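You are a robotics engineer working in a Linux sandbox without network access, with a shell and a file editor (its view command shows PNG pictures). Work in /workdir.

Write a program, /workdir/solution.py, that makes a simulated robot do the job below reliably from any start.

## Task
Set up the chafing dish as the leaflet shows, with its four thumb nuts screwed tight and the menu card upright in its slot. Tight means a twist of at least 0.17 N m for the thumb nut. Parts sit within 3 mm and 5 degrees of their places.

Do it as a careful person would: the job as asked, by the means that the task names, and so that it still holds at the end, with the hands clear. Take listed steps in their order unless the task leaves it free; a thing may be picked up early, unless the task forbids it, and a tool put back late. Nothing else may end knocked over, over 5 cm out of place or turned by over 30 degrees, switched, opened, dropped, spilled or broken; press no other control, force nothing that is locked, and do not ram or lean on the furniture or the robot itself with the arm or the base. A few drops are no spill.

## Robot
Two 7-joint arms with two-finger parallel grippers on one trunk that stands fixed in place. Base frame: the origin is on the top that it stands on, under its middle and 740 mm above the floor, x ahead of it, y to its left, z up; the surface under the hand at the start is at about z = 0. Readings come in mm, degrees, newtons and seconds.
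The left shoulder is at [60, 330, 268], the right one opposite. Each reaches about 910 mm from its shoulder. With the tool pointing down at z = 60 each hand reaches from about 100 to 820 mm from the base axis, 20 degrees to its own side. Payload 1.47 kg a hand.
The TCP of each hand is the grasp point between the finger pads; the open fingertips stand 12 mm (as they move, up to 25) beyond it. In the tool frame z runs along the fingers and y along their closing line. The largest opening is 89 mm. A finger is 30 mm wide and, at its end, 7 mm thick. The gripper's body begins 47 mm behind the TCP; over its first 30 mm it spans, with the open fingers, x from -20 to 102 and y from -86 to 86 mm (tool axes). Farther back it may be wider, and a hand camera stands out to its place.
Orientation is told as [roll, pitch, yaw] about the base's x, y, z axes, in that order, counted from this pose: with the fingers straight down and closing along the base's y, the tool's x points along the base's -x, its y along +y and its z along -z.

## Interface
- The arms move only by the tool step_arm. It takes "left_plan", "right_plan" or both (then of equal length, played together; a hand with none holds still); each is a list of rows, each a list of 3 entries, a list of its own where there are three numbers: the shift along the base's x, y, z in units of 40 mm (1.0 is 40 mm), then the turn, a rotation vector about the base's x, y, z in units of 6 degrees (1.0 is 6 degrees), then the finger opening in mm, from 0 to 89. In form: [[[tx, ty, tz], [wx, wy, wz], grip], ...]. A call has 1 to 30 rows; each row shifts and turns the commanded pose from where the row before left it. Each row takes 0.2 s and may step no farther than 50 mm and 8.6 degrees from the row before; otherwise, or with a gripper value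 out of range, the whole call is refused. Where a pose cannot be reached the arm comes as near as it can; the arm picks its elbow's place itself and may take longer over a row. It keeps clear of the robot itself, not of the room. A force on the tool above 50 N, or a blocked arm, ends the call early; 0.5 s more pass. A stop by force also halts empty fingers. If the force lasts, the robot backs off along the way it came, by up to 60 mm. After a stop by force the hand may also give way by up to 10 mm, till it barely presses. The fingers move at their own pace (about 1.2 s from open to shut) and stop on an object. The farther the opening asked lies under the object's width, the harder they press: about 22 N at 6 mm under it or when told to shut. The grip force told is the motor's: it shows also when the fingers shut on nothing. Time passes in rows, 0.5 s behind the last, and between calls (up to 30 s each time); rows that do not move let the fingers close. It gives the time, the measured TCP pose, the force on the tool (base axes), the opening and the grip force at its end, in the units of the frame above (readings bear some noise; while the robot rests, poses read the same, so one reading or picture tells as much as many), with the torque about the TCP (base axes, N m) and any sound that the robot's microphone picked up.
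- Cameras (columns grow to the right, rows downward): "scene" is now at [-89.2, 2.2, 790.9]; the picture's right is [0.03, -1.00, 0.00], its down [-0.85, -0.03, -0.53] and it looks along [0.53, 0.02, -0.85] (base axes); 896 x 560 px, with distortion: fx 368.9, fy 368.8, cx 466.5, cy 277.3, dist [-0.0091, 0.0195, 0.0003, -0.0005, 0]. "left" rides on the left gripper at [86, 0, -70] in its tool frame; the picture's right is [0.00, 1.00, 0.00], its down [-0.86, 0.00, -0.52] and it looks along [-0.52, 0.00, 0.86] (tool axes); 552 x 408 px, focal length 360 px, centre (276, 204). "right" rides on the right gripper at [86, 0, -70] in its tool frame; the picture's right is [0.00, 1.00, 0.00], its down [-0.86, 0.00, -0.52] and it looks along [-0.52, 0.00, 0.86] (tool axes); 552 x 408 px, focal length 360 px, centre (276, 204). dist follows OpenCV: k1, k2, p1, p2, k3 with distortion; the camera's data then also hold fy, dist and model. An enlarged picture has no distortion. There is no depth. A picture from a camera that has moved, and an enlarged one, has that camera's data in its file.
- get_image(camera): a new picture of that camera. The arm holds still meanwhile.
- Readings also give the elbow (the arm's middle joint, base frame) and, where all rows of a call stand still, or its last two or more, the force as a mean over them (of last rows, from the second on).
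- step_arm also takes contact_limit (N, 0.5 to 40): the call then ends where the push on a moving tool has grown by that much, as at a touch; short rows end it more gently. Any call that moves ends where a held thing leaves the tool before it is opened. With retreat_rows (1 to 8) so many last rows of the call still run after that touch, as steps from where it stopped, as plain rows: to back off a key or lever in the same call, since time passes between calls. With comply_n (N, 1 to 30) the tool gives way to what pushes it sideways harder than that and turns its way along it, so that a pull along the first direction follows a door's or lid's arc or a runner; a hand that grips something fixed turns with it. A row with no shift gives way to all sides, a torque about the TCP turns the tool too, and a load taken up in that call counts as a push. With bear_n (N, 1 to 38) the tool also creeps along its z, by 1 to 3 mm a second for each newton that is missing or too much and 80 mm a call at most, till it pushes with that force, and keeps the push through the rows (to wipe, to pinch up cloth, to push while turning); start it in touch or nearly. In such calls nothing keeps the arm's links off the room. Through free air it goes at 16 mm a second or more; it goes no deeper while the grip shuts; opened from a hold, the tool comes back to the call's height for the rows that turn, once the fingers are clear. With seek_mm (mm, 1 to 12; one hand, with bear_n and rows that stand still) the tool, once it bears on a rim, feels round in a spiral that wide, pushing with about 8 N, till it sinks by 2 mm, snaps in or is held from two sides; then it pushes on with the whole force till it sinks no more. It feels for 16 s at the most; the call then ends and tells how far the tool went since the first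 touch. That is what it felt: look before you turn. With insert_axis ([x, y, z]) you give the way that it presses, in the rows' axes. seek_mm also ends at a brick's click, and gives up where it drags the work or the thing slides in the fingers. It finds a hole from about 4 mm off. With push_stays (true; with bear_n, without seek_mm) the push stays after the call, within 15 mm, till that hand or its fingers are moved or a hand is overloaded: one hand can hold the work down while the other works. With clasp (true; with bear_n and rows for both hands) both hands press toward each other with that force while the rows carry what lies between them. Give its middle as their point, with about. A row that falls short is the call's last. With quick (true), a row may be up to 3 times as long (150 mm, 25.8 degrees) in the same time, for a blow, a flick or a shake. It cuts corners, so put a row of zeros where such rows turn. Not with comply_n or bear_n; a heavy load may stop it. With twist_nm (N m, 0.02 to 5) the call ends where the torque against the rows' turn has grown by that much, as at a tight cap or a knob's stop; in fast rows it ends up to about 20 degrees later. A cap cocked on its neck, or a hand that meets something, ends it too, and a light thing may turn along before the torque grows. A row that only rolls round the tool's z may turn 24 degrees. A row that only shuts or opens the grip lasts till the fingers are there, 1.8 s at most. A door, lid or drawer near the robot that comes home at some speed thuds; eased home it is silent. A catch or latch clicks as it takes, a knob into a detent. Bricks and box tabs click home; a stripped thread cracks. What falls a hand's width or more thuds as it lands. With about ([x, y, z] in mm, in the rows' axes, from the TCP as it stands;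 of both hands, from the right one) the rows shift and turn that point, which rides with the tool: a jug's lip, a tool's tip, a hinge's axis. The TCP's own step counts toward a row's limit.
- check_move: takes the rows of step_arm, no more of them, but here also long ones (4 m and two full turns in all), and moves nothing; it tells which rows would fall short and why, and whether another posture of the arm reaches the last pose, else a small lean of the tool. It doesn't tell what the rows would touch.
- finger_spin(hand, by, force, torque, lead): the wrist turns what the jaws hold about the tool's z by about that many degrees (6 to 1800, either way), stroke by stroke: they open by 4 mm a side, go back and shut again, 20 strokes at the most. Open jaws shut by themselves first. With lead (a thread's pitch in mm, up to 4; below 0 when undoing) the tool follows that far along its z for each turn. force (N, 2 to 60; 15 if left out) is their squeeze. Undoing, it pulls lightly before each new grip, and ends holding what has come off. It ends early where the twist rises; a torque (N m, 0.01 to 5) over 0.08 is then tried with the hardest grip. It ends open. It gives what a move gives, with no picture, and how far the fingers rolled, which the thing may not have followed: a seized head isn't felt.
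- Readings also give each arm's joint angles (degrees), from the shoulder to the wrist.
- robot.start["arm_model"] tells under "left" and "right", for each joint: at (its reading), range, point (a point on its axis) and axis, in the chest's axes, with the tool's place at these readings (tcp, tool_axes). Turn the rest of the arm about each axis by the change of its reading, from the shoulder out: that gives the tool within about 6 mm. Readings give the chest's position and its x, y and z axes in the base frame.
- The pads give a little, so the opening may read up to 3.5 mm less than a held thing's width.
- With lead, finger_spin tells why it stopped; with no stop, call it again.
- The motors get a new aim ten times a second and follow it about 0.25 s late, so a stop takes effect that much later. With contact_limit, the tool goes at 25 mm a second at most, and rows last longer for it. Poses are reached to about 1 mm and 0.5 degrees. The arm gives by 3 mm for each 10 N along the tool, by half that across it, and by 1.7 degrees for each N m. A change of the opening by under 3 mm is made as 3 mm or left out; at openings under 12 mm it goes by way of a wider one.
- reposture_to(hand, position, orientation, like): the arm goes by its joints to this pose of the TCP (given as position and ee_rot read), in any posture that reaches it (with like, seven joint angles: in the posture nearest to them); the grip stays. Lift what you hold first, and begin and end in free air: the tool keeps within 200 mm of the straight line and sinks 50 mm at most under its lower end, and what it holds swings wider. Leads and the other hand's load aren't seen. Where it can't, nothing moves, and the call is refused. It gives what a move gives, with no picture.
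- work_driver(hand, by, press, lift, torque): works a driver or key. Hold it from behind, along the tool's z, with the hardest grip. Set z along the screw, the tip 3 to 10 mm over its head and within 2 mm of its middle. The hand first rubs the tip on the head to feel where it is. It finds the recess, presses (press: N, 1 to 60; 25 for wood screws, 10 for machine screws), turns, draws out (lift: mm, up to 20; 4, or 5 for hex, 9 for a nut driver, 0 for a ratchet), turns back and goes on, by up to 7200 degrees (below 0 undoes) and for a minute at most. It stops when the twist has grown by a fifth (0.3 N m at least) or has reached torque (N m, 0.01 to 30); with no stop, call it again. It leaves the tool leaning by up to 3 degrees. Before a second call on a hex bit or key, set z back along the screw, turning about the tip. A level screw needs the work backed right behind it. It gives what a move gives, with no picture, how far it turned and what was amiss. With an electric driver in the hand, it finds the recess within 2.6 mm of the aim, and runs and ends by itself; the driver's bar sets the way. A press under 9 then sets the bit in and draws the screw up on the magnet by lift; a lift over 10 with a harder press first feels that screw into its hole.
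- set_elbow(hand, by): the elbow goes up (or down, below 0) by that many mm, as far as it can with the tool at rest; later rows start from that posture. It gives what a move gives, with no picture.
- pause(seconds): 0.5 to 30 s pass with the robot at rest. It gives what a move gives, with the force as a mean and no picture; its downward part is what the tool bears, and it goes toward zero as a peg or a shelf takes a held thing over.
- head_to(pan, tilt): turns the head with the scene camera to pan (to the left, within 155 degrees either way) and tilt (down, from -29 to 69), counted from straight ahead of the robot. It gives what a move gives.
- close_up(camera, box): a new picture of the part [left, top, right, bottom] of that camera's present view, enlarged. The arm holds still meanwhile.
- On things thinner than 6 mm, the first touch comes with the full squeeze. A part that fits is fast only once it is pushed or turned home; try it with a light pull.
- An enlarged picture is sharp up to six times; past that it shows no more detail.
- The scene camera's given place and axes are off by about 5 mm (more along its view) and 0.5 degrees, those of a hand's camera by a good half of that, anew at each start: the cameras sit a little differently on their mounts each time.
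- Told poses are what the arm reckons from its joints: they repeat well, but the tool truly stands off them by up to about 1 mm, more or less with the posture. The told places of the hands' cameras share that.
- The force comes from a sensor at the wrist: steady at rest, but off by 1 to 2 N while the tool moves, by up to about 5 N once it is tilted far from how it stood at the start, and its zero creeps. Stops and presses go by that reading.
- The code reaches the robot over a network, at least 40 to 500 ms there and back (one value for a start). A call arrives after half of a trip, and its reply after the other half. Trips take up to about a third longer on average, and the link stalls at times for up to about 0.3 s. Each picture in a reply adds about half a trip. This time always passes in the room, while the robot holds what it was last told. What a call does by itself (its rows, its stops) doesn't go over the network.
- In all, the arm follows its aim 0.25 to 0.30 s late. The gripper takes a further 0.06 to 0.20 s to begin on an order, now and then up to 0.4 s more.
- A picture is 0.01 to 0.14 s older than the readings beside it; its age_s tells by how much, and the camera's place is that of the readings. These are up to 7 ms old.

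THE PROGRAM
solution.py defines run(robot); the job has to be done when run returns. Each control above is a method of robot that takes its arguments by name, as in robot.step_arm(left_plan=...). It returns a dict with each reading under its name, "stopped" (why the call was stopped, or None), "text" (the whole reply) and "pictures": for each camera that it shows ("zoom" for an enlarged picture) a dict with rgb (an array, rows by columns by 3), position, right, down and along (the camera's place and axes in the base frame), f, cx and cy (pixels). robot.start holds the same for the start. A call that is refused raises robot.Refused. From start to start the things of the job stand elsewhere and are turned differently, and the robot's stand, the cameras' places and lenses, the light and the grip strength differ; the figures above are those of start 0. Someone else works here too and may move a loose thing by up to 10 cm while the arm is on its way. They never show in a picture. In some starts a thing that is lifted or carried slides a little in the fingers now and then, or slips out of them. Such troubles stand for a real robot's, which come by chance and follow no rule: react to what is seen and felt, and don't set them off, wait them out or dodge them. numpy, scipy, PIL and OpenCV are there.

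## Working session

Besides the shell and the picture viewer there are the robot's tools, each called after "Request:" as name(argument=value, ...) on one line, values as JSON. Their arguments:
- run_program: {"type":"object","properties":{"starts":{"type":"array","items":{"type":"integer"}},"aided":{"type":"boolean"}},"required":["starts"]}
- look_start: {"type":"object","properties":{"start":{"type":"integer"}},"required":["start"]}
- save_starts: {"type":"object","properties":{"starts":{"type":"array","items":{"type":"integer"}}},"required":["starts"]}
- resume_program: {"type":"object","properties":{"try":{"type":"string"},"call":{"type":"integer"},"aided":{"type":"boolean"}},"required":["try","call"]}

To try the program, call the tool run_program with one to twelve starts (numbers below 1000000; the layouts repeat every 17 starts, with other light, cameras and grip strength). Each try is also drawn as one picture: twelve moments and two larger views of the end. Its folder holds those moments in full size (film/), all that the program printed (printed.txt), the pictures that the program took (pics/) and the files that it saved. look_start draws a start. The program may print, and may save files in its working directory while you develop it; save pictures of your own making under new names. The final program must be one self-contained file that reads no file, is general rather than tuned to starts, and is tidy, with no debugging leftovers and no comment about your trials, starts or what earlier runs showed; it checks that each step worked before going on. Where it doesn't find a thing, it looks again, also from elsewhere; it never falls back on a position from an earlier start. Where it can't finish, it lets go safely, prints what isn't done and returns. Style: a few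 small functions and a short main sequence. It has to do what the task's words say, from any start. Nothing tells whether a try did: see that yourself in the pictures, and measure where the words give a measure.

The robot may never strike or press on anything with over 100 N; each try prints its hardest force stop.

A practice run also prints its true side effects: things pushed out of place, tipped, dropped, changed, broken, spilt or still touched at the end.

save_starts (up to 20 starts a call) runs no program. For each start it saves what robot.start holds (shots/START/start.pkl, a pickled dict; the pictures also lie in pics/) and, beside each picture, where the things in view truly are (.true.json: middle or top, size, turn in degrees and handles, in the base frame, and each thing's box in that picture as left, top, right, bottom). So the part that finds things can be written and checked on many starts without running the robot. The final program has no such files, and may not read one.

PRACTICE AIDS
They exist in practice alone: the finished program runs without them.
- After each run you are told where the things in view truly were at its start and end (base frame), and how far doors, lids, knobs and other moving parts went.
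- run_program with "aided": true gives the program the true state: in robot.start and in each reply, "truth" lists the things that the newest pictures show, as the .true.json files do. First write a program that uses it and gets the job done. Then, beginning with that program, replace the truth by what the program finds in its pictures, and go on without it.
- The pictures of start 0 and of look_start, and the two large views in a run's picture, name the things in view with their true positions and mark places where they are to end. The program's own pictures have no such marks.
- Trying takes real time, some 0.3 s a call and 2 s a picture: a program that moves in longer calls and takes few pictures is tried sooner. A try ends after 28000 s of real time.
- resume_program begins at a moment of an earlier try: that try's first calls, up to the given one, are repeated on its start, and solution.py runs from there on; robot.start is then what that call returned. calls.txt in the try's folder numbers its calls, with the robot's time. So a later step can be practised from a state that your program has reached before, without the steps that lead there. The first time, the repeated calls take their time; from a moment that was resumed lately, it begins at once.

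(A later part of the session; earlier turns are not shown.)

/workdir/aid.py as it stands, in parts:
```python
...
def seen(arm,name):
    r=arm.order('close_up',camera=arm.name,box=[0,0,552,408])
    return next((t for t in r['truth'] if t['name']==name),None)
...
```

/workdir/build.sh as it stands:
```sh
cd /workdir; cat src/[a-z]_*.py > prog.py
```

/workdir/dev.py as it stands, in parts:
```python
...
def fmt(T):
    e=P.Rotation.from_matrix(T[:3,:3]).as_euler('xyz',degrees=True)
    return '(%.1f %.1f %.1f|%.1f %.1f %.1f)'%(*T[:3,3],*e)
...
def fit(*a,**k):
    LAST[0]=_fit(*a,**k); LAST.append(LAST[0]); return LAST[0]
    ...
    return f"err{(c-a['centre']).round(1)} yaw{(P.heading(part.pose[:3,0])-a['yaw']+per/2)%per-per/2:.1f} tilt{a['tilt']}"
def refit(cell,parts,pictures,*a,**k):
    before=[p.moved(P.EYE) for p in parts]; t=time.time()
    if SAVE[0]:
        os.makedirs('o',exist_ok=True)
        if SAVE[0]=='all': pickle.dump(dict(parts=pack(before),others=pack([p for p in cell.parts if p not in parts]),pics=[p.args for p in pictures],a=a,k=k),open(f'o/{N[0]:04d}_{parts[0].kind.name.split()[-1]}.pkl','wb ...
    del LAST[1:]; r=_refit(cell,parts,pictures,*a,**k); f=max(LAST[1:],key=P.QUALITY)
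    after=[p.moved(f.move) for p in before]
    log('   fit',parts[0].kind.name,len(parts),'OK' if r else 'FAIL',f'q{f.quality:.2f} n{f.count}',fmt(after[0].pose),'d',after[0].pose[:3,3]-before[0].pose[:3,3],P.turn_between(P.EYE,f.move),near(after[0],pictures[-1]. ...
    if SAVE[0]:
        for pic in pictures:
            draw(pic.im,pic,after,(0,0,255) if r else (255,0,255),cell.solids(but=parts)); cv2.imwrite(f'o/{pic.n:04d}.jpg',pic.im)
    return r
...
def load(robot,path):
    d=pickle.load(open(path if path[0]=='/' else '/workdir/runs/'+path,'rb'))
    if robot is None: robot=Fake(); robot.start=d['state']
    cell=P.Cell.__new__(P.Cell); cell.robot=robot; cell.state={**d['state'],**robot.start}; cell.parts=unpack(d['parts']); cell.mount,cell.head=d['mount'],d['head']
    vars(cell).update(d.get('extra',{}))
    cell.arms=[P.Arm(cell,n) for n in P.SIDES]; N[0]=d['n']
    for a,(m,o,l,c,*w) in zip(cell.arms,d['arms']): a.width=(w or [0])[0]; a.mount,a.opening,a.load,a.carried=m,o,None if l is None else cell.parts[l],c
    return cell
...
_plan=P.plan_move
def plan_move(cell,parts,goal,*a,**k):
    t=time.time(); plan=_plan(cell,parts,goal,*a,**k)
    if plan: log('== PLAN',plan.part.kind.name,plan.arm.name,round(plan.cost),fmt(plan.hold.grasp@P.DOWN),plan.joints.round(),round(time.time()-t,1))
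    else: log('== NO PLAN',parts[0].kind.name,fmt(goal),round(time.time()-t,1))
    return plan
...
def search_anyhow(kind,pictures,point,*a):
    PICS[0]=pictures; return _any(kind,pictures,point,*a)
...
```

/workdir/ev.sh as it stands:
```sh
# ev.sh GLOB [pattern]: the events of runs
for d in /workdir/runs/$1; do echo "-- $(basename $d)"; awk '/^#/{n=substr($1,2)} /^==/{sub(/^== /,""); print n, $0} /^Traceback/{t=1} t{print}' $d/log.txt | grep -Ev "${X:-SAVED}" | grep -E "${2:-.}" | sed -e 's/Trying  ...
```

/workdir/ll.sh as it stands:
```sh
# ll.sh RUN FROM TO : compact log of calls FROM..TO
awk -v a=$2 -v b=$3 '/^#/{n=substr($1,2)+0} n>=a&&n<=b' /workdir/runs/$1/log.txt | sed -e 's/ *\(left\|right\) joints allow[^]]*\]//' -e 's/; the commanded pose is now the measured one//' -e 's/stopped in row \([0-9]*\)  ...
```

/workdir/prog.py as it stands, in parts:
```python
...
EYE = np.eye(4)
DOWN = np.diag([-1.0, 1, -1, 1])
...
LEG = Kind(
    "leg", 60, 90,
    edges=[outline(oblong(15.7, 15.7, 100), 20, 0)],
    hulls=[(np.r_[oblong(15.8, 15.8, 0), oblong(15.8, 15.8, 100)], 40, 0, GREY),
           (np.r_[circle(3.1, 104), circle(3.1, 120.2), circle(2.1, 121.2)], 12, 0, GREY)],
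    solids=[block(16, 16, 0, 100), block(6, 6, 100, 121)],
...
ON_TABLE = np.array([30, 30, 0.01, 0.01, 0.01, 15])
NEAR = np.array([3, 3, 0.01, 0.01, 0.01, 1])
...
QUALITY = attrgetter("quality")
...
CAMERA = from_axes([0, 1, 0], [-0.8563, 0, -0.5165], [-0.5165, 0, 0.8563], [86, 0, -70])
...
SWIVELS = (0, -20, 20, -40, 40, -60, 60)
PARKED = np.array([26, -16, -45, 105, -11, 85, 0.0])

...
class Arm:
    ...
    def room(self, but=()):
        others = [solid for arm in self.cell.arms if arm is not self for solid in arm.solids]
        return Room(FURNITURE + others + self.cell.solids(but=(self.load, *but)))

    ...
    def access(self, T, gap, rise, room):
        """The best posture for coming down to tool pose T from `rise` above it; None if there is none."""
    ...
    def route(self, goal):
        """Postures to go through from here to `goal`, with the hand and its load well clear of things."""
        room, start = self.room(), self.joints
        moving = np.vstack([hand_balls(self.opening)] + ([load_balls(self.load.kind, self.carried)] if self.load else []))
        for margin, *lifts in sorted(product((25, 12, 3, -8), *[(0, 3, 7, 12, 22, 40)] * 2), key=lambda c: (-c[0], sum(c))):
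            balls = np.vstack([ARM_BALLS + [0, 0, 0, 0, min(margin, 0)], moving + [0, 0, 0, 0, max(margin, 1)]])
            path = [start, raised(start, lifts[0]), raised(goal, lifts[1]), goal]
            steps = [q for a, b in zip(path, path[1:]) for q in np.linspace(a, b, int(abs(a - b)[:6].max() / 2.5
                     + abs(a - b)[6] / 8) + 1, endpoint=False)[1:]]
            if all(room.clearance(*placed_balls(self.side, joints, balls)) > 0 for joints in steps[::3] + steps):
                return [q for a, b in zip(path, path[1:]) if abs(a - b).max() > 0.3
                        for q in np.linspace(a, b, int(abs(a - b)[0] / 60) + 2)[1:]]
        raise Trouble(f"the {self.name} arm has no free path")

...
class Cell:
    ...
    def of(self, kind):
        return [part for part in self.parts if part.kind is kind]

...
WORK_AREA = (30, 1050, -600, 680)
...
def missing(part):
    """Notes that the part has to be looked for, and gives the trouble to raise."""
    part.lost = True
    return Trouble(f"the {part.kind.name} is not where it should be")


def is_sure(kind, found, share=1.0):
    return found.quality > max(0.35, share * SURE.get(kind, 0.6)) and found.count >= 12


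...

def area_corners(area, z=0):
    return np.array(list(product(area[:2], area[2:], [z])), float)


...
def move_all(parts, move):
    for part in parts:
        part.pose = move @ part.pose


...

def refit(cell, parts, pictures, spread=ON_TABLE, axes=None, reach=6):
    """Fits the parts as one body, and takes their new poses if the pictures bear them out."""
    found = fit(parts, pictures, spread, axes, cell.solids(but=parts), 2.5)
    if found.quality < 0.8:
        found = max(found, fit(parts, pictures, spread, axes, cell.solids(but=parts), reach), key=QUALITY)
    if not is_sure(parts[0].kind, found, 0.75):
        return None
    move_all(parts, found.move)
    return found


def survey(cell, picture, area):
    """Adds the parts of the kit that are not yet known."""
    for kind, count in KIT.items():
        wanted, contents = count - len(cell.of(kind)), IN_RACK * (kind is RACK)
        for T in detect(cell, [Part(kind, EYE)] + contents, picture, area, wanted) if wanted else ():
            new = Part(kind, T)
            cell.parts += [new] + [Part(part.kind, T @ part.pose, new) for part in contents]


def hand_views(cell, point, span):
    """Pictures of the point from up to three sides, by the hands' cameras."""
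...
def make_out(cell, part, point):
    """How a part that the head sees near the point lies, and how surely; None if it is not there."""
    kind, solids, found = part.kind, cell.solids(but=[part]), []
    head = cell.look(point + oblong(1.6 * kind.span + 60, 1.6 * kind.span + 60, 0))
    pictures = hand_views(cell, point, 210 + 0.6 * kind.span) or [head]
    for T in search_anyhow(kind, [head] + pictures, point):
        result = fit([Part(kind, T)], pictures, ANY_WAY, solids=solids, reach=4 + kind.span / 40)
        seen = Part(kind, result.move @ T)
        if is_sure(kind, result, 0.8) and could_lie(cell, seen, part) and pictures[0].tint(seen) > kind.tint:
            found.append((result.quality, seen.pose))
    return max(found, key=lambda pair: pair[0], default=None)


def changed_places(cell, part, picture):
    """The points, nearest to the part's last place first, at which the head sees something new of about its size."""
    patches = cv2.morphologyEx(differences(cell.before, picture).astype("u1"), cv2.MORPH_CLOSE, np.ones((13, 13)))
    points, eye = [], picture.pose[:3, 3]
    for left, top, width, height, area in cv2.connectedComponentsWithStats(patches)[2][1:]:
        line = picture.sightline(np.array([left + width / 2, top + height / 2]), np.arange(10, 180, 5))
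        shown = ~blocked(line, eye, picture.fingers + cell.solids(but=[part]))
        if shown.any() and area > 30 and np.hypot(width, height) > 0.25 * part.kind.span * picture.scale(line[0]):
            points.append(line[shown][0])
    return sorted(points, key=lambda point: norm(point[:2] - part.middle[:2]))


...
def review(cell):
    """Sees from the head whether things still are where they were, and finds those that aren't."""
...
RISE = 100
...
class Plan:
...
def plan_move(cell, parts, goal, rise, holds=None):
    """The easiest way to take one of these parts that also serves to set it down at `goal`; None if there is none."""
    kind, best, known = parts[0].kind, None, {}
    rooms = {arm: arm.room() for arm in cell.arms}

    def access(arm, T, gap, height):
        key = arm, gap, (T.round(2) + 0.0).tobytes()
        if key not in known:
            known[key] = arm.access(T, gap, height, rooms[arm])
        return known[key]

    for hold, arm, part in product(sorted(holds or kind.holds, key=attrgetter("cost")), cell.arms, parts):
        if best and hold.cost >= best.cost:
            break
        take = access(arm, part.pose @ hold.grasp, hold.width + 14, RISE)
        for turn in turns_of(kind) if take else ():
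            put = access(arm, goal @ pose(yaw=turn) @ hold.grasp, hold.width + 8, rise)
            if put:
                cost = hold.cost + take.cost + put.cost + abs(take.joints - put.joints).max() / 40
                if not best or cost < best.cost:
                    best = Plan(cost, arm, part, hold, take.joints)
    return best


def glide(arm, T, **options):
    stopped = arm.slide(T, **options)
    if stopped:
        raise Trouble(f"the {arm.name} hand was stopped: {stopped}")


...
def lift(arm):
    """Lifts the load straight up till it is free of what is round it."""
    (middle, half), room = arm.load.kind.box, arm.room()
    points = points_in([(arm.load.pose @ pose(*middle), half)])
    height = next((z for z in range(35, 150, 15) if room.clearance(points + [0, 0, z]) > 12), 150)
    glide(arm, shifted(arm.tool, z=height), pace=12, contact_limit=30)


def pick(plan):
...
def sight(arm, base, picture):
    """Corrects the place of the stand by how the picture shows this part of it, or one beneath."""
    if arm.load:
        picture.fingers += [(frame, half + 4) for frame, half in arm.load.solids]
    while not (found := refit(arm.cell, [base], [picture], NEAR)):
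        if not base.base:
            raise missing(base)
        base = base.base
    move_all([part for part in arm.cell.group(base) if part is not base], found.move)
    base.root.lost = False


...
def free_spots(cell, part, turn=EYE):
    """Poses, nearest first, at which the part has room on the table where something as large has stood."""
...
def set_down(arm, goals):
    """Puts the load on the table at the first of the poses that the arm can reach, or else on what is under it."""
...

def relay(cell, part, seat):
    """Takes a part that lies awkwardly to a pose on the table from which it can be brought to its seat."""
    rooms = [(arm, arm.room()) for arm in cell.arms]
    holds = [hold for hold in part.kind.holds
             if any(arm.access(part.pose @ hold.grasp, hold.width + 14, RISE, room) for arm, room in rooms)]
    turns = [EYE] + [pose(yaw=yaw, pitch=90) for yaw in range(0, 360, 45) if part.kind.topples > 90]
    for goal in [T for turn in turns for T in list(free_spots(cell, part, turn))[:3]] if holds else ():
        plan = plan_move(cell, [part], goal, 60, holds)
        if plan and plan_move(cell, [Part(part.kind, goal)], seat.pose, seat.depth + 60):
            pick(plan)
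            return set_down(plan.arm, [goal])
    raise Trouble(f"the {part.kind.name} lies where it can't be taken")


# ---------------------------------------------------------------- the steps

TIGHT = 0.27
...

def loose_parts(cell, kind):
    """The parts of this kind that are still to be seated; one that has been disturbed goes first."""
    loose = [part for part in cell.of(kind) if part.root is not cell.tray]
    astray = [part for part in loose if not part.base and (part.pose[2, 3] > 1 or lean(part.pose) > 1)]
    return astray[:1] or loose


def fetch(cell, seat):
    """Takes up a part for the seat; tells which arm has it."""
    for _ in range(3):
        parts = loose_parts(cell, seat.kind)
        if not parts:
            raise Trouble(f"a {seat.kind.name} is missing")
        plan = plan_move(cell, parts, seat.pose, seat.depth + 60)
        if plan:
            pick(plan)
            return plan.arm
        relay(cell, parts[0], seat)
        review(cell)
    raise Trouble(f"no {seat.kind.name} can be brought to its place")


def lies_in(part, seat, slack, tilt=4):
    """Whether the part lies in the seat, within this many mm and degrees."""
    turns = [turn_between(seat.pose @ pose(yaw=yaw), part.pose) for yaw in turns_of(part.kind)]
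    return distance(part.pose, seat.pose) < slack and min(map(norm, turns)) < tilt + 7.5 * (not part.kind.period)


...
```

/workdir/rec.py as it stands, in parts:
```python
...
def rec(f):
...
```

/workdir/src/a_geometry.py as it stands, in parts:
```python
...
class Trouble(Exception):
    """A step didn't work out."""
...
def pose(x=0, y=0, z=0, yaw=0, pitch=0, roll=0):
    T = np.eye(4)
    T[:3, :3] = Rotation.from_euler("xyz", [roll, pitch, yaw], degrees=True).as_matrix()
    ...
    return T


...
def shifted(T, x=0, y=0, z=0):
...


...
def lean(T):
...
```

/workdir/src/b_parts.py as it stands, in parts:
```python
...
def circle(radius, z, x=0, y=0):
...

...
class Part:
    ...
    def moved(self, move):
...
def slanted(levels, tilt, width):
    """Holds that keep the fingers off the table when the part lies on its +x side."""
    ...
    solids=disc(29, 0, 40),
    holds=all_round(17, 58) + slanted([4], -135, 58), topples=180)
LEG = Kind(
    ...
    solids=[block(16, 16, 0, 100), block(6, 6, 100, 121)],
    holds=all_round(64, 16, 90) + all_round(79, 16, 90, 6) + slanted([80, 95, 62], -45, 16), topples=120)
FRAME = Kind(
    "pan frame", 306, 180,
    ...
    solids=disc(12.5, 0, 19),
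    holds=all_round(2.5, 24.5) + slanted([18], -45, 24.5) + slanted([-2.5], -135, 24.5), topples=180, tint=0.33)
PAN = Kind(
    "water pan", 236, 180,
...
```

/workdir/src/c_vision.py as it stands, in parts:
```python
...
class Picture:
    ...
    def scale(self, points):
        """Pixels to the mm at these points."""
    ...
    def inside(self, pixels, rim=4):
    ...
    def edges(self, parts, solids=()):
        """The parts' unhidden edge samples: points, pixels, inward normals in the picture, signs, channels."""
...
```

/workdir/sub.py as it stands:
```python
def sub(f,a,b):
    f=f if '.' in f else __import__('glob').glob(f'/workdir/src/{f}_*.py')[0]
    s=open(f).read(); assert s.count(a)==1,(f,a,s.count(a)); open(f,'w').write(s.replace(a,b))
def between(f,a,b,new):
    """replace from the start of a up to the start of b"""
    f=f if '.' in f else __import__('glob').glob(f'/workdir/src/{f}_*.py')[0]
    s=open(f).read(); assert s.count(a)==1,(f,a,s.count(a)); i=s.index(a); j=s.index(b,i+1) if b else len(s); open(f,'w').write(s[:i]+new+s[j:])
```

View /workdir/v/a.png

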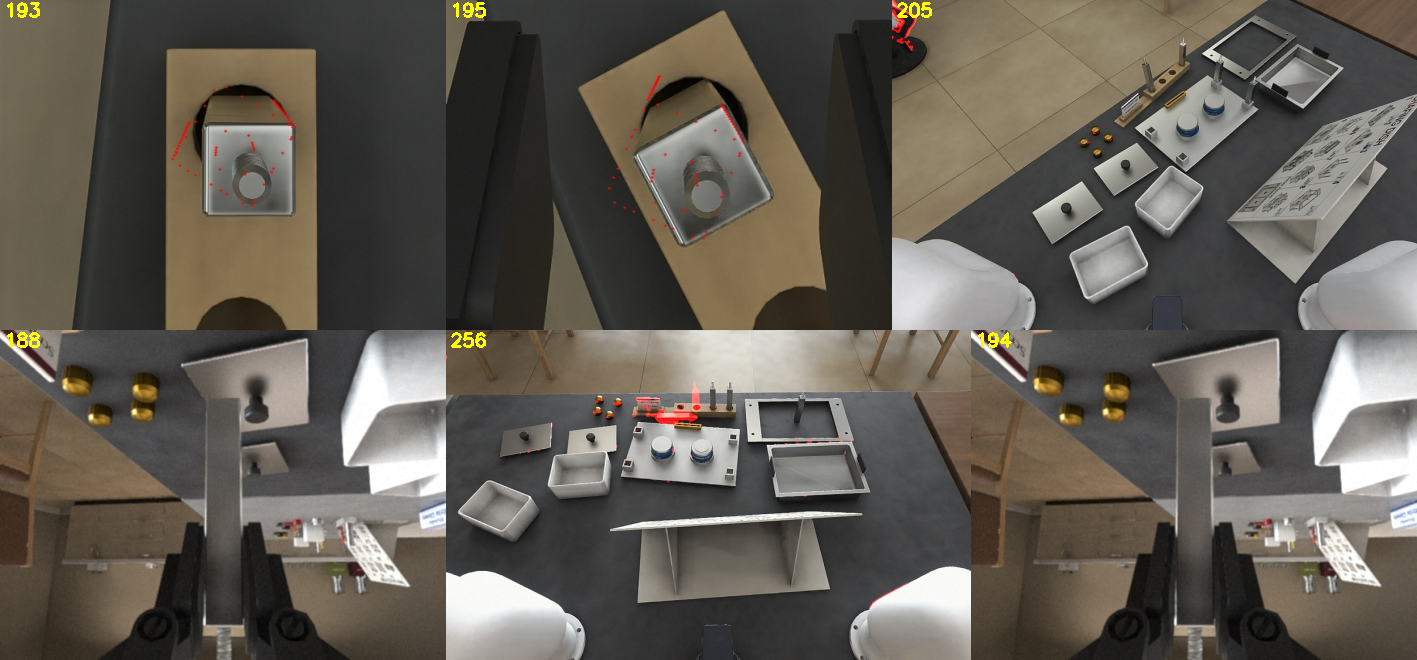

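```bash
cd /workdir && W=170 sh ll.sh 024_start6 184 196 | grep -v "pic \(left\|right\)$"; grep -A1 "^#186" runs/024_start6/log.txt | cut -c1-250; W=175 X="SAVED|INJECT|injected" sh ev.sh '024_start7' | awk '$1>194' | awk '{k=$0; sub(/^[0-9]* /,"",k); if(!(k in s))print; s[k]=1}' | head -16; grep "detect thumb" runs/024_start*/log.txt | cut -c1-230; ls runs/024_start13/o | head -30 | tr '\n' ' '
```

```text
#184 rep right [33 15 -2 123 -100 31 128]  -> t370.1 [599.3 -86.0 156.0] [-2.6 55.0 168.4] F [-0.2 0.1 -0.7] gap 15.9 27.6
#185 rep right [26 -1 0 126 -60 57 -65] REFUSED it found no way there; nothing moved
#186 r=6x[0 0 0 0 0 0] g0  -> t372.7 [599.2 -85.5 156.0] [-2.6 55.0 168.4] F [0.0 -0.1 -0.5] gap 15.9 28.0
== PRINT Trying again: reposture_to was refused: it found no way there; nothing moved
#187 r=2x[ 0. 0. 10. 0. 0. 0.] g0  -> t374.1 [599.3 -85.3 166.3] [-2.7 55.0 168.3] F [0.2 -0.1 -0.3] gap 15.9 27.2
#188 rep right [26 -1 0 126 -60 57 -65] REFUSED it found no way there; nothing moved
#189 r=6x[0 0 0 0 0 0] g0  -> t376.8 [599.3 -85.4 166.1] [-2.6 55.0 168.4] F [0.1 -0.1 -0.4] gap 15.9 27.5
== PRINT Trying again: reposture_to was refused: it found no way there; nothing moved
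#190 r=2x[ 0. 0. 10. 0. 0. 0.] g0  -> t378.2 [598.9 -85.5 175.8] [-2.6 55.0 168.4] F [0.0 0.2 -0.6] gap 15.9 28.2
#191 rep right [26 -1 0 126 -60 57 -65] REFUSED it found no way there; nothing moved
#192 r=6x[0 0 0 0 0 0] g0  -> t380.8 [599.0 -85.5 175.9] [-2.6 55.0 168.4] F [-0.3 0.2 -0.2] gap 15.9 27.7
== PRINT Trying again: reposture_to was refused: it found no way there; nothing moved
#193 r=2x[ 0. 0. 10. 0. 0. 0.] g0  -> t382.2 [599.4 -85.2 185.8] [-2.7 55.0 168.4] F [-0.1 0.1 -0.8] gap 15.9 28.3
#194 rep right [33 8 -3 123 -95 34 122]  -> t383.6 [607.2 -96.0 219.0] [-4.2 58.8 164.8] F [0.3 0.0 0.0] gap 15.9 28.1
#195 rep right [26 3 0 126 -60 53 -65] REFUSED it found no way there; nothing moved
#196 r=6x[0 0 0 0 0 0] g0  -> t386.2 [607.4 -95.7 219.2] [-4.2 58.8 164.8] F [0.2 -0.1 -0.3] gap 15.9 28.0
== PRINT Trying again: reposture_to was refused: it found no way there; nothing moved
#186 step_arm r=6x[0 0 0 0 0 0] g0 
     t372.7/462 [599.2, -85.5, 156.0] [-2.6, 55.0, 168.4] F [0.0, -0.1, -0.5] M [0.02, 0.09, 0.03] gap 15.9 28.0 right joints allow a turn about the tool's z of: [40.0, -300.0]
196 PLAN leg left 21 (4.1 0 92.9|0 24 0) [ 24. 43. 0. 68. 12. 47. -27.] 0.9
212 PLACES leg lost [ 663. -154. 60.] [[794 -67 10] [974 929 10]] truth [((717 -83 24) 141 86) ((787 -26 63) 135 25)]
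220 MAKE leg [794. -67. 10.] 3 q0.74 [787. -24.9 61.8] lean25 truth ((787 -26 63) 135 25) 19s
220 PLACES leg doubted [772. -39. 66.] [[794 -67 10] [974 929 10]] truth [((717 -83 24) 141 86)]
228 MAKE leg [794. -67. 10.] 3 q0.63 [716.2 -81. 23.5] lean85 truth ((717 -83 24) 141 86) 20s
228 PLAN leg left 62 (0 7.4 91.9|-0 48 90) [ 15. 60. 0. 50. 56. 47. -50.] 0.5
257 DONE leg call 257 t 448.7
259 NO PLAN leg (579.5 -240.6 12|0 -0 136.3) 0.1
259 PRINT the leg lies where it can't be taken
265 FAILED the leg couldn't be seated
runs/024_start10/log.txt:   detect thumb nut [  30 1050 -600  680] ['(461.4 177.4 0.0|0.0 0.0 -0.0)', '(495.6 217.9 0.0|0.0 0.0 -0.0)', '(537.6 192.1 0.0|0.0 0.0 0.0)', '(511.3 153.5 0.0|0.0 0.0 0.0)'] 1.6s
runs/024_start13/log.txt:   detect thumb nut [  30 1050 -600  680] ['(673.7 117.5 0.0|0.0 0.0 -0.0)', '(670.6 60.9 0.0|0.0 0.0 0.0)', '(740.8 377.6 0.0|0.0 0.0 0.0)', '(793.5 382.2 0.0|0.0 0.0 -0.0)'] 1.5s
runs/024_start6/log.txt:   detect thumb nut [  30 1050 -600  680] ['(484.0 147.1 0.0|0.0 0.0 -0.0)', '(543.6 181.5 0.0|0.0 0.0 0.0)', '(458.3 188.2 0.0|0.0 0.0 0.0)', '(508.3 225.5 0.0|0.0 0.0 0.0)'] 0.6s
runs/024_start7/log.txt:   detect thumb nut [  30 1050 -600  680] ['(549.9 108.9 0.0|0.0 0.0 -0.0)', '(507.9 145.2 0.0|0.0 0.0 0.0)', '(451.5 203.4 0.0|0.0 0.0 0.0)', '(539.1 198.2 0.0|0.0 0.0 0.0)'] 1.3s
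0007.jpg 0007_detect.pkl 0009.jpg 0009_tray.pkl 0011.jpg 0011_tray.pkl 0013.jpg 0013_tray.pkl 0015.jpg 0015_tray.pkl 0018.jpg 0018_tray.pkl 0020.jpg 0020_tray.pkl 0022.jpg 0022_tray.pkl 0024.jpg 0024_tray.pkl 0026.jpg 0026_can.pkl 0026_dish.pkl 0026_frame.pkl 0026_leaflet.pkl 0026_lid.pkl 0026_nut.pkl 0026_pan.pkl 0026_rack.pkl 0030.jpg 0030_can.pkl 0032.jpg 
```

```bash
cd /workdir && export OMP_NUM_THREADS=1 && python - <<'E'
from sub import *
sub('e','int(abs(a - b)[0] / 60) + 2)','int((abs(a - b) / STRIDE).max()) + 2)')
sub('e','PARKED = ','STRIDE = np.array([60, 90, 70, 90, 50, 70, 110])     # the most that each joint turns in one move\nPARKED = ')
between('f','def refit(','def survey(','''def refit(cell, parts, pictures, spread=ON_TABLE, axes=None, reach=6):
    """Fits the parts as one body, and takes their new poses if the pictures bear them out."""
    solids = cell.solids(but=parts)
    best = fit(parts, pictures, spread, axes, solids, 2.5)
    ring = [(pose(x, y), 4) for x, y, _ in circle(reach / 2.5, 0)[::6]] if reach > 6 else []
    for start, span in [(EYE, reach)] + ring:
        if best.quality < 0.75:
            found = fit([part.moved(start) for part in parts], pictures, spread, axes, solids, span)
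            found.move = found.move @ start
            best = max(best, found, key=QUALITY)
    if not is_sure(parts[0].kind, best, 0.75):
        return None
    move_all(parts, best.move)
    return best


''')
sub('f','''        if shown.any() and area > 30 and np.hypot(width, height) > 0.25 * part.kind.span * picture.scale(line[0]):
            points.append(line[shown][0])
''','''        large = area > 30 and np.hypot(width, height) > 0.25 * part.kind.span * picture.scale(line[0])
        if large and shown.any() and within(WORK_AREA, line[shown][0]):
            points.append(line[shown][0])
''')
sub('f','def area_corners(','''def within(area, point):
    return area[0] < point[0] < area[1] and area[2] < point[1] < area[3]


def area_corners(''')
sub('f','''    pictures = hand_views(cell, point, 210 + 0.6 * kind.span) or [head]
    for T in search_anyhow(kind, [head] + pictures, point):''','''    pictures = hand_views(cell, point, 210 + 0.6 * kind.span)
    for T in search_anyhow(kind, [head] + pictures, point) if pictures else ():''')
sub('f','found.append((result.quality, seen.pose))','found.append((result.quality + 0.08 * (lean(seen.pose) < 6), seen.pose))')
sub('g','''    while not (found := refit(arm.cell, [base], [picture], NEAR)):
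        if not base.base:
            raise missing(base)
''','''    while not (found := refit(arm.cell, [base], [picture], NEAR)):
        if not base.base:
            group = arm.cell.group(base)
            if picture.inside(picture.edges(group, arm.cell.solids(but=group))[1]).sum() < 40:
                return
            raise missing(base)
''')
sub('g','''                cost = hold.cost + take.cost + put.cost + abs(take.joints - put.joints).max() / 40
''','''                cost = hold.cost + take.cost + put.cost + abs(take.joints - put.joints).max() / 40
                cost += sum(blindness(T @ hold.grasp) for T in (part.pose, goal @ pose(yaw=turn)))
''')
sub('g','def plan_move(','''def blindness(T):
    """A cost for tool poses in which the hand's camera looks too far off the plumb line to see what is under it."""
    return max(0, 130 - lean(T @ CAMERA)) * 0.6


def plan_move(''')
sub('g','''    (middle, half), room = arm.load.kind.box, arm.room()
''','''    (middle, half), room = arm.load.kind.box, arm.room()
    if arm.load.kind is LEG and 5 < lean(arm.load.pose) < 40:
        glide(arm, shifted(arm.tool, *20 * arm.load.pose[:3, 2]), pace=8, contact_limit=15)
''')
sub('b','slanted([80, 95, 62], -45, 16), topples=120)','slanted([80, 95, 62], -45, 16)\n    + slanted([50, 25, 75], -90, 16), topples=120)')
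sub('b','slanted([4], -135, 58), topples=180)','slanted([4], -135, 58) + slanted([21], -90, 58), topples=180)')
sub('b',' + slanted([-2.5], -135, 24.5), topples=180, tint=0.33)',' + slanted([-2.5], -135, 24.5)\n    + slanted([7], -90, 24.5), topples=180, tint=0.33)')
between('h','def loose_parts(','def lies_in(','''def loose_parts(cell, kind):
    return [part for part in cell.of(kind) if part.root is not cell.tray]


def fetch(cell, seat):
    """Takes up a part for the seat, one that has fallen on other things first; tells which arm has it."""
    for _ in range(3):
        loose = loose_parts(cell, seat.kind)
        astray = [part for part in loose if not part.base and (part.pose[2, 3] > 1 or lean(part.pose) > 1)]
        for parts in filter(None, [[part] for part in astray] + [[part for part in loose if part not in astray]]):
            plan = plan_move(cell, parts, seat.pose, seat.depth + 60)
            if plan:
                pick(plan)
                return plan.arm
            if relay(cell, parts[0], seat):
                review(cell)
                break
        else:
            break
    raise Trouble(f"no {seat.kind.name} can be brought to its place")


''')
between('g','def relay(',None,'''def relay(cell, part, seat):
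    """Takes a part that lies awkwardly to a pose on the table that is better for it; tells whether there was one."""
    rooms = [(arm, arm.room()) for arm in cell.arms]
    holds = [hold for hold in part.kind.holds
             if any(arm.access(part.pose @ hold.grasp, hold.width + 14, RISE, room) for arm, room in rooms)]
    turns = [EYE] + [pose(yaw=yaw, pitch=90) for yaw in range(0, 360, 45) if part.kind.topples > 90]
    for goal in [T for turn in turns for T in list(free_spots(cell, part, turn))[:3]] if holds else ():
        plan = plan_move(cell, [part], goal, 60, holds)
        if plan and plan_move(cell, [Part(part.kind, goal)], seat.pose, seat.depth + 60):
            pick(plan)
            set_down(plan.arm, [goal])
            return True
    return False


''')
E
sh build.sh; cat > t1.py <<'E'
from rec import *
import time
dev.log=lambda *a: print(*a); dev.SAVE[0]=False
class C:
    def __init__(s,o): s.parts=o
    def solids(s,but=()): return [x for p in s.parts for x in p.solids]
d=rec('runs/024_start10/o/0193_leg.pkl'); P.refit(C(d['others']),d['parts'],d['pics'],*d['a'],**d['k'])
for n in (13,7):
    cell=dev.load(None,f'024_start{n}/s/failed.pkl')
    for leg in loose_parts(cell,LEG):
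        rooms=[(a,a.room()) for a in cell.arms]
        print(n,dev.fmt(leg.pose),leg.middle,lean(leg.pose),[(a.name[0],dev.fmt(h.grasp@DOWN)) for h in LEG.holds for a,r in rooms if lean(leg.pose)>30 and a.access(leg.pose@h.grasp,30,RISE,r)][:6])
E
python t1.py
```

```text
   fit leg 1 OK q0.94 n69 (788.8 -50.8 5.0|0.0 0.0 -38.0) d [-3.73 -1.82 -0.  ] [ 0.   -0.    0.51]  0.1s
13 (676.6 -247.0 0.0|0.0 0.0 0.3) [ 676.58 -247.02   60.5 ] 0.0 []
13 (691.8 180.3 10.2|0.0 89.3 -90.4) [691.36 119.8   10.91] 89.2977100333302 []
13 (713.2 8.2 5.0|-0.0 -0.0 88.0) [713.22   8.2   65.5 ] 0.00015733313325603856 []
13 (711.5 -41.8 5.0|-0.0 -0.0 88.0) [711.45 -41.77  65.5 ] 0.00015733313325603856 []
7 (666.3 67.4 5.0|0.0 0.0 134.8) [666.3   67.43  65.5 ] 0.00031703410303899644 []
7 (701.5 31.9 5.0|0.0 0.0 134.8) [701.51  31.93  65.5 ] 0.00031703410303899644 []
7 (678.8 -128.3 18.3|-0.0 85.1 51.7) [716.16 -81.02  23.5 ] 85.06756828176073 [('r', '(-18.0 0.0 50.0|-180.0 90.0 0.0)'), ('r', '(-17.9 0.0 48.6|-180.0 82.0 0.0)'), ('r', '(-18.0 0.0 25.0|-180.0 90.0 0.0)'), ('r', '(-17.9 0.0 26.4|-0.0 82.0 180.0)'), ('r', '(-17.9 0.0 73.6|-180.0 82.0 0.0)')]<sys>:0: UserWarning: Gimbal lock detected. Setting third angle to zero since it is not possible to uniquely determine all angles.
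```

```bash
cd /workdir && ls && wc -l src/*
```

```text
__pycache__
aid.py
asm.py
build.sh
cal0.pkl
core.py
dev.py
dv.py
ev.sh
exp.py
grid.py
hits.py
kin.py
lg.sh
ll.sh
log.txt
meas.py
meas2.py
mo.py
mont.py
pics
prog.py
qs.py
rec.py
runs
shots
solution.py
src
src_ctx5a
start0
sub.py
sv.py
t1.py
tune.py
tv.py
v
   72 src/a_geometry.py
  217 src/b_parts.py
  233 src/c_vision.py
  108 src/d_reach.py
  187 src/e_robot.py
  238 src/f_finding.py
  304 src/g_handling.py
  182 src/h_steps.py
   46 src/i_job.py
 1587 total
```

```bash
cd /workdir && cat src/a_geometry* src/b_parts*
```

```text
"""Sets up the chafing dish in the leaflet's order.

Parts are found by fitting their edges in the pictures, carried along paths that are checked against
a model of the table, set down by touch and then looked at again. Units: mm, degrees, newtons.
"""
from contextlib import suppress
from dataclasses import dataclass, field
from itertools import product
from operator import attrgetter

import cv2
import numpy as np
from scipy.ndimage import gaussian_filter1d
from scipy.spatial.transform import Rotation


class Trouble(Exception):
    """A step didn't work out."""


# ---------------------------------------------------------------- poses

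EYE = np.eye(4)
DOWN = np.diag([-1.0, 1, -1, 1])
CORNERS = list(product((-1, 1), (-1, 1)))
inv, norm = np.linalg.inv, np.linalg.norm


def pose(x=0, y=0, z=0, yaw=0, pitch=0, roll=0):
    T = np.eye(4)
    T[:3, :3] = Rotation.from_euler("xyz", [roll, pitch, yaw], degrees=True).as_matrix()
    T[:3, 3] = x, y, z
    return T


def from_axes(x, y, z, origin):
    T = np.eye(4)
    T[:3] = np.transpose([x, y, z, origin])
    return T


def from_twist(twist):
    return from_axes(*cv2.Rodrigues(np.radians(twist[3:]))[0].T, twist[:3])


def apply(T, points):
    return np.asarray(points) @ T[:3, :3].T + T[:3, 3]


def shifted(T, x=0, y=0, z=0):
    T = T.copy()
    T[:3, 3] += x, y, z
    return T


def turn_between(A, B):
    """The rotation vector, in base axes, that turns pose A into pose B."""
    return np.degrees(cv2.Rodrigues(B[:3, :3] @ A[:3, :3].T)[0].ravel())


def distance(A, B):
    return norm(A[:3, 3] - B[:3, 3])


def heading(vector):
    return np.degrees(np.arctan2(vector[1], vector[0]))


def lean(T):
    return np.degrees(np.arccos(np.clip(T[2, 2], -1, 1)))


# ---------------------------------------------------------------- the kit

GREY, YELLOW = 0, 1


def edge_rows(points, tangents, sign, channel):
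    """Edge samples; sign tells whether the inside is higher (1) or lower (-1) in the channel, or either (0)."""
    tangents = tangents / norm(tangents, axis=1)[:, None]
    return np.c_[points, tangents, np.full(len(points), sign), np.full(len(points), channel)]


def outline(corners, count, sign, channel=GREY):
    """Samples spread evenly round a polygon that runs anticlockwise as the camera sees it."""
    sides = np.roll(corners, -1, 0) - corners
    lengths = norm(sides, axis=1)
    along = (np.arange(count) + 0.5) / count * lengths.sum()
    i = np.searchsorted(lengths.cumsum(), along)
    part = 1 - (lengths.cumsum()[i] - along) / lengths[i]
    return edge_rows(corners[i] + part[:, None] * sides[i], sides[i], sign, channel)


def oblong(width, depth, z, x=0, y=0):
    return np.array([[x + a * width / 2, y + b * depth / 2, z] for a, b in ((-1, -1), (1, -1), (1, 1), (-1, 1))])


def circle(radius, z, x=0, y=0):
    a = np.radians(np.arange(0, 360, 10))
    return np.c_[x + radius * np.cos(a), y + radius * np.sin(a), np.full(len(a), z)]


def block(width, depth, foot, top, x=0, y=0, frame=EYE):
    return frame @ pose(x, y, (foot + top) / 2), np.array([width, depth, top - foot]) / 2


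def disc(radius, foot, top, x=0):
    return [block(1.9 * radius, 1.1 * radius, foot, top, frame=pose(x, yaw=yaw)) for yaw in (0, 60, 120)]


def walls(width, depth, thick, foot, top, x=0, y=0):
    return ([block(thick, depth, foot, top, x + s * (width - thick) / 2, y) for s in (-1, 1)]
            + [block(width, thick, foot, top, x, y + s * (depth - thick) / 2) for s in (-1, 1)])


@dataclass(eq=False)
class Hold:
    """A way to take a part: the tool's pose in the part's frame, and the width between the pads."""
    grasp: np.ndarray
    width: float
    cost: float


@dataclass(eq=False)
class Kind:
    name: str
    size: float
    period: int                                     # it looks the same after this turn; 0 if round
    edges: list
    solids: list
    hulls: list = field(default_factory=list)       # convex bodies seen by their silhouettes
    holds: list = field(default_factory=list)
    topples: int = 40                               # the most that it may lean after a fall
    tint: float = -1                                # the least yellowness of its middle

    @property
    def box(self):
        """The middle and the half sizes of a box round it."""
        corners = Part(self, EYE).corners
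        return (corners.min(0) + corners.max(0)) / 2, np.ptp(corners, axis=0) / 2

    @property
    def span(self):
        return 2 * norm(self.box[1])


@dataclass(eq=False)
class Part:
    kind: Kind
    pose: np.ndarray
    base: "Part" = None                             # the part that it sits in or on
    lost: bool = False

    @property
    def root(self):
        return self.base.root if self.base else self

    @property
    def solids(self):
        return [(self.pose @ frame, half) for frame, half in self.kind.solids]

    @property
    def corners(self):
        return np.vstack([apply(frame, list(product(*zip(-half, half)))) for frame, half in self.solids])

    @property
    def middle(self):
        return apply(self.pose, self.kind.box[0])

    def moved(self, move):
        return Part(self.kind, move @ self.pose)


def turns_of(kind):
    """The turns about its upright axis after which a part looks the same."""
    return range(0, 360, kind.period or 15)


def fingertip(gap):
    """How far the fingertips stand beyond the TCP at this opening."""
    return np.sqrt(55 ** 2 - (gap / 2 - 9) ** 2) - 30


def pad_reach(tilt):
    """How far a tilted pad reaches under its middle."""
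    return 15 * (abs(np.cos(np.radians(tilt))) + abs(np.sin(np.radians(tilt))))


def hold_at(pads, width, cost):
    return Hold(pads @ DOWN @ pose(z=15 - fingertip(width)), width, cost)


def from_above(x, y, low, yaw, width, cost=0):
    """Holds at several tilts, in which the fingers reach down to the level `low`."""
    return [hold_at(pose(x, y, low + pad_reach(tilt), yaw, tilt), width, cost + 0.8 * abs(tilt))
            for tilt in range(-48, 49, 12)]


def all_round(low, width, step=15, cost=0):
    return [hold for yaw in range(0, 360, step) for hold in from_above(0, 0, low, yaw, width, cost)]


def both_ways(x, y, low, yaw, width, cost=0):
    return [hold for s in (-1, 1) for flip in (0, 180) for hold in from_above(s * x, s * y, low, yaw + flip, width, cost)]


def slanted(levels, tilt, width):
    """Holds that keep the fingers off the table when the part lies on its +x side."""
    return [hold_at(pose(min(0, width / 2 - 1 - pad_reach(tilt)), 0, z, 0, tilt + more) @ pose(yaw=flip), width,
                    45 + 4 * i + abs(more) / 2)
            for i, z in enumerate(levels) for more in (0, -8, 8) for flip in (0, 180)]


SOCKETS = [(137 * a, 60 * b) for a, b in CORNERS]
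BOARD = pose(roll=60) @ pose(y=151.5)

TRAY = Kind(
    "burner tray", 310, 360,
    edges=[outline(oblong(310, 202, 12, y=-11), 144, 1), outline(oblong(80, 12.8, 24, y=-102), 10, 1, YELLOW)]
    + [outline(oblong(16.6, 16.6, 34, x, y), 8, -1) for x, y in SOCKETS]
    + [outline(circle(30.5, 24, x), 12, -1) for x in (-55, 55)],
    solids=[block(310, 202, 0, 12, y=-11)] + walls(80, 12.8, 4, 12, 24, y=-102)
    + [wall for x, y in SOCKETS for wall in walls(24.6, 24.6, 4, 12, 34, x, y)])
CAN = Kind(
    "fuel can", 58, 0,
    edges=[outline(circle(27.75, 39.8), 36, 0), outline(circle(29.4, 4.5), 32, -1, YELLOW),
           outline(circle(29.4, 35), 32, 1, YELLOW)],
    solids=disc(29, 0, 40),
    holds=all_round(17, 58) + slanted([4], -135, 58) + slanted([21], -90, 58), topples=180)
LEG = Kind(
    "leg", 60, 90,
    edges=[outline(oblong(15.7, 15.7, 100), 20, 0)],
    hulls=[(np.r_[oblong(15.8, 15.8, 0), oblong(15.8, 15.8, 100)], 40, 0, GREY),
           (np.r_[circle(3.1, 104), circle(3.1, 120.2), circle(2.1, 121.2)], 12, 0, GREY)],
    solids=[block(16, 16, 0, 100), block(6, 6, 100, 121)],
    holds=all_round(64, 16, 90) + all_round(79, 16, 90, 6) + slanted([80, 95, 62], -45, 16)
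    + slanted([50, 25, 75], -90, 16), topples=120)
FRAME = Kind(
    "pan frame", 306, 180,
    edges=[outline(oblong(306, 178, 12), 160, 1), outline(oblong(223, 153, 12), 120, -1)]
    + [outline(circle(3.9, 12, x, y), 8, -1) for x, y in SOCKETS],
    solids=[block(41.5, 178, 0, 12, x=s * 132.25) for s in (-1, 1)]
    + [block(223, 12.5, 0, 12, y=s * 82.75) for s in (-1, 1)],
    holds=both_ways(132.25, 0, -8, 90, 41.5) + both_ways(132.25, 0, 0.7, 90, 41.5, 15))
NUT = Kind(
    "thumb nut", 25, 0,
    edges=[],
    hulls=[(np.r_[circle(12.3, 0), circle(12.3, 13), circle(10, 16.8), circle(3, 20)], 32, 1, YELLOW)],
    solids=disc(12.5, 0, 19),
    holds=all_round(2.5, 24.5) + slanted([18], -45, 24.5) + slanted([-2.5], -135, 24.5)
    + slanted([7], -90, 24.5), topples=180, tint=0.33)
PAN = Kind(
    "water pan", 236, 180,
    edges=[outline(oblong(236, 166, 46), 140, 1), outline(oblong(215, 145, 46), 100, 0)],
    solids=walls(220, 150, 3, 0, 43) + walls(236, 166, 11, 43, 46) + [block(220, 150, 0, 3)]
    + [block(4, 50, 46, 70, x=s * 116) for s in (-1, 1)],
    holds=both_ways(116, 0, 48, 90, 4))
DISH = Kind(
    "food dish", 138, 180,
    edges=[outline(oblong(101.5, 137.5, 63.5), 56, 1), outline(oblong(95, 131, 63.5), 56, -1)],
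    solids=walls(102, 138, 3.5, 0, 64) + [block(102, 138, 0, 3)],
    holds=both_ways(49, 0, 46, 90, 4) + both_ways(0, 67, 46, 0, 4, 30)
    + [hold for a, b in CORNERS for hold in from_above(49 * a, 43 * b, 46, 90 * b, 4, 8)])
LID = Kind(
    "dish lid", 138, 180,
    edges=[outline(oblong(100, 138, 10.5), 72, 1)],
    hulls=[(np.r_[circle(12, 20), circle(12, 30)], 20, -1, GREY)],
    solids=[block(100, 138, 8, 11), block(90, 126, 0, 8)] + disc(12, 11, 31),
    holds=all_round(14, 24))
CARD = Kind(
    "menu card", 70, 180,
    edges=[outline(oblong(69, 4, 55), 24, 1)],
    hulls=[(np.r_[oblong(70, 4, 0), oblong(70, 4, 55)], 48, 1, GREY)],
    solids=[block(70, 4, 0, 55)],
    holds=all_round(43, 4, 180) + all_round(46, 4, 180, 10) + all_round(49, 4, 180, 30))
RACK = Kind(
    "rack", 320, 360,
    edges=[outline(oblong(320, 36, 5, x=-10), 64, 1, YELLOW)],
    hulls=[(np.r_[oblong(190, 36, 0, x=-75), oblong(190, 36, 25, x=-75)], 40, 1, YELLOW)],
    solids=[block(320, 36, 0, 5, x=-10), block(190, 36, 5, 25, x=-75), block(86, 18, 5, 17, x=95)])
EASEL = Kind(
    "leaflet", 426, 360,
    edges=[outline(apply(BOARD, oblong(426, 303, 0)), 72, 1), outline(oblong(426, 193, 3, y=96.5), 48, 1)],
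    solids=[block(426, 303, -3, 0, frame=BOARD), block(426, 193, 0, 3, y=96.5)])

IN_RACK = [Part(CARD, pose(95, 0, 5))] + [Part(LEG, pose(-50 * i, 0, 5)) for i in range(4)]
KIT = {TRAY: 1, EASEL: 1, RACK: 1, FRAME: 1, PAN: 1, DISH: 2, LID: 2, CAN: 2, NUT: 4}
```

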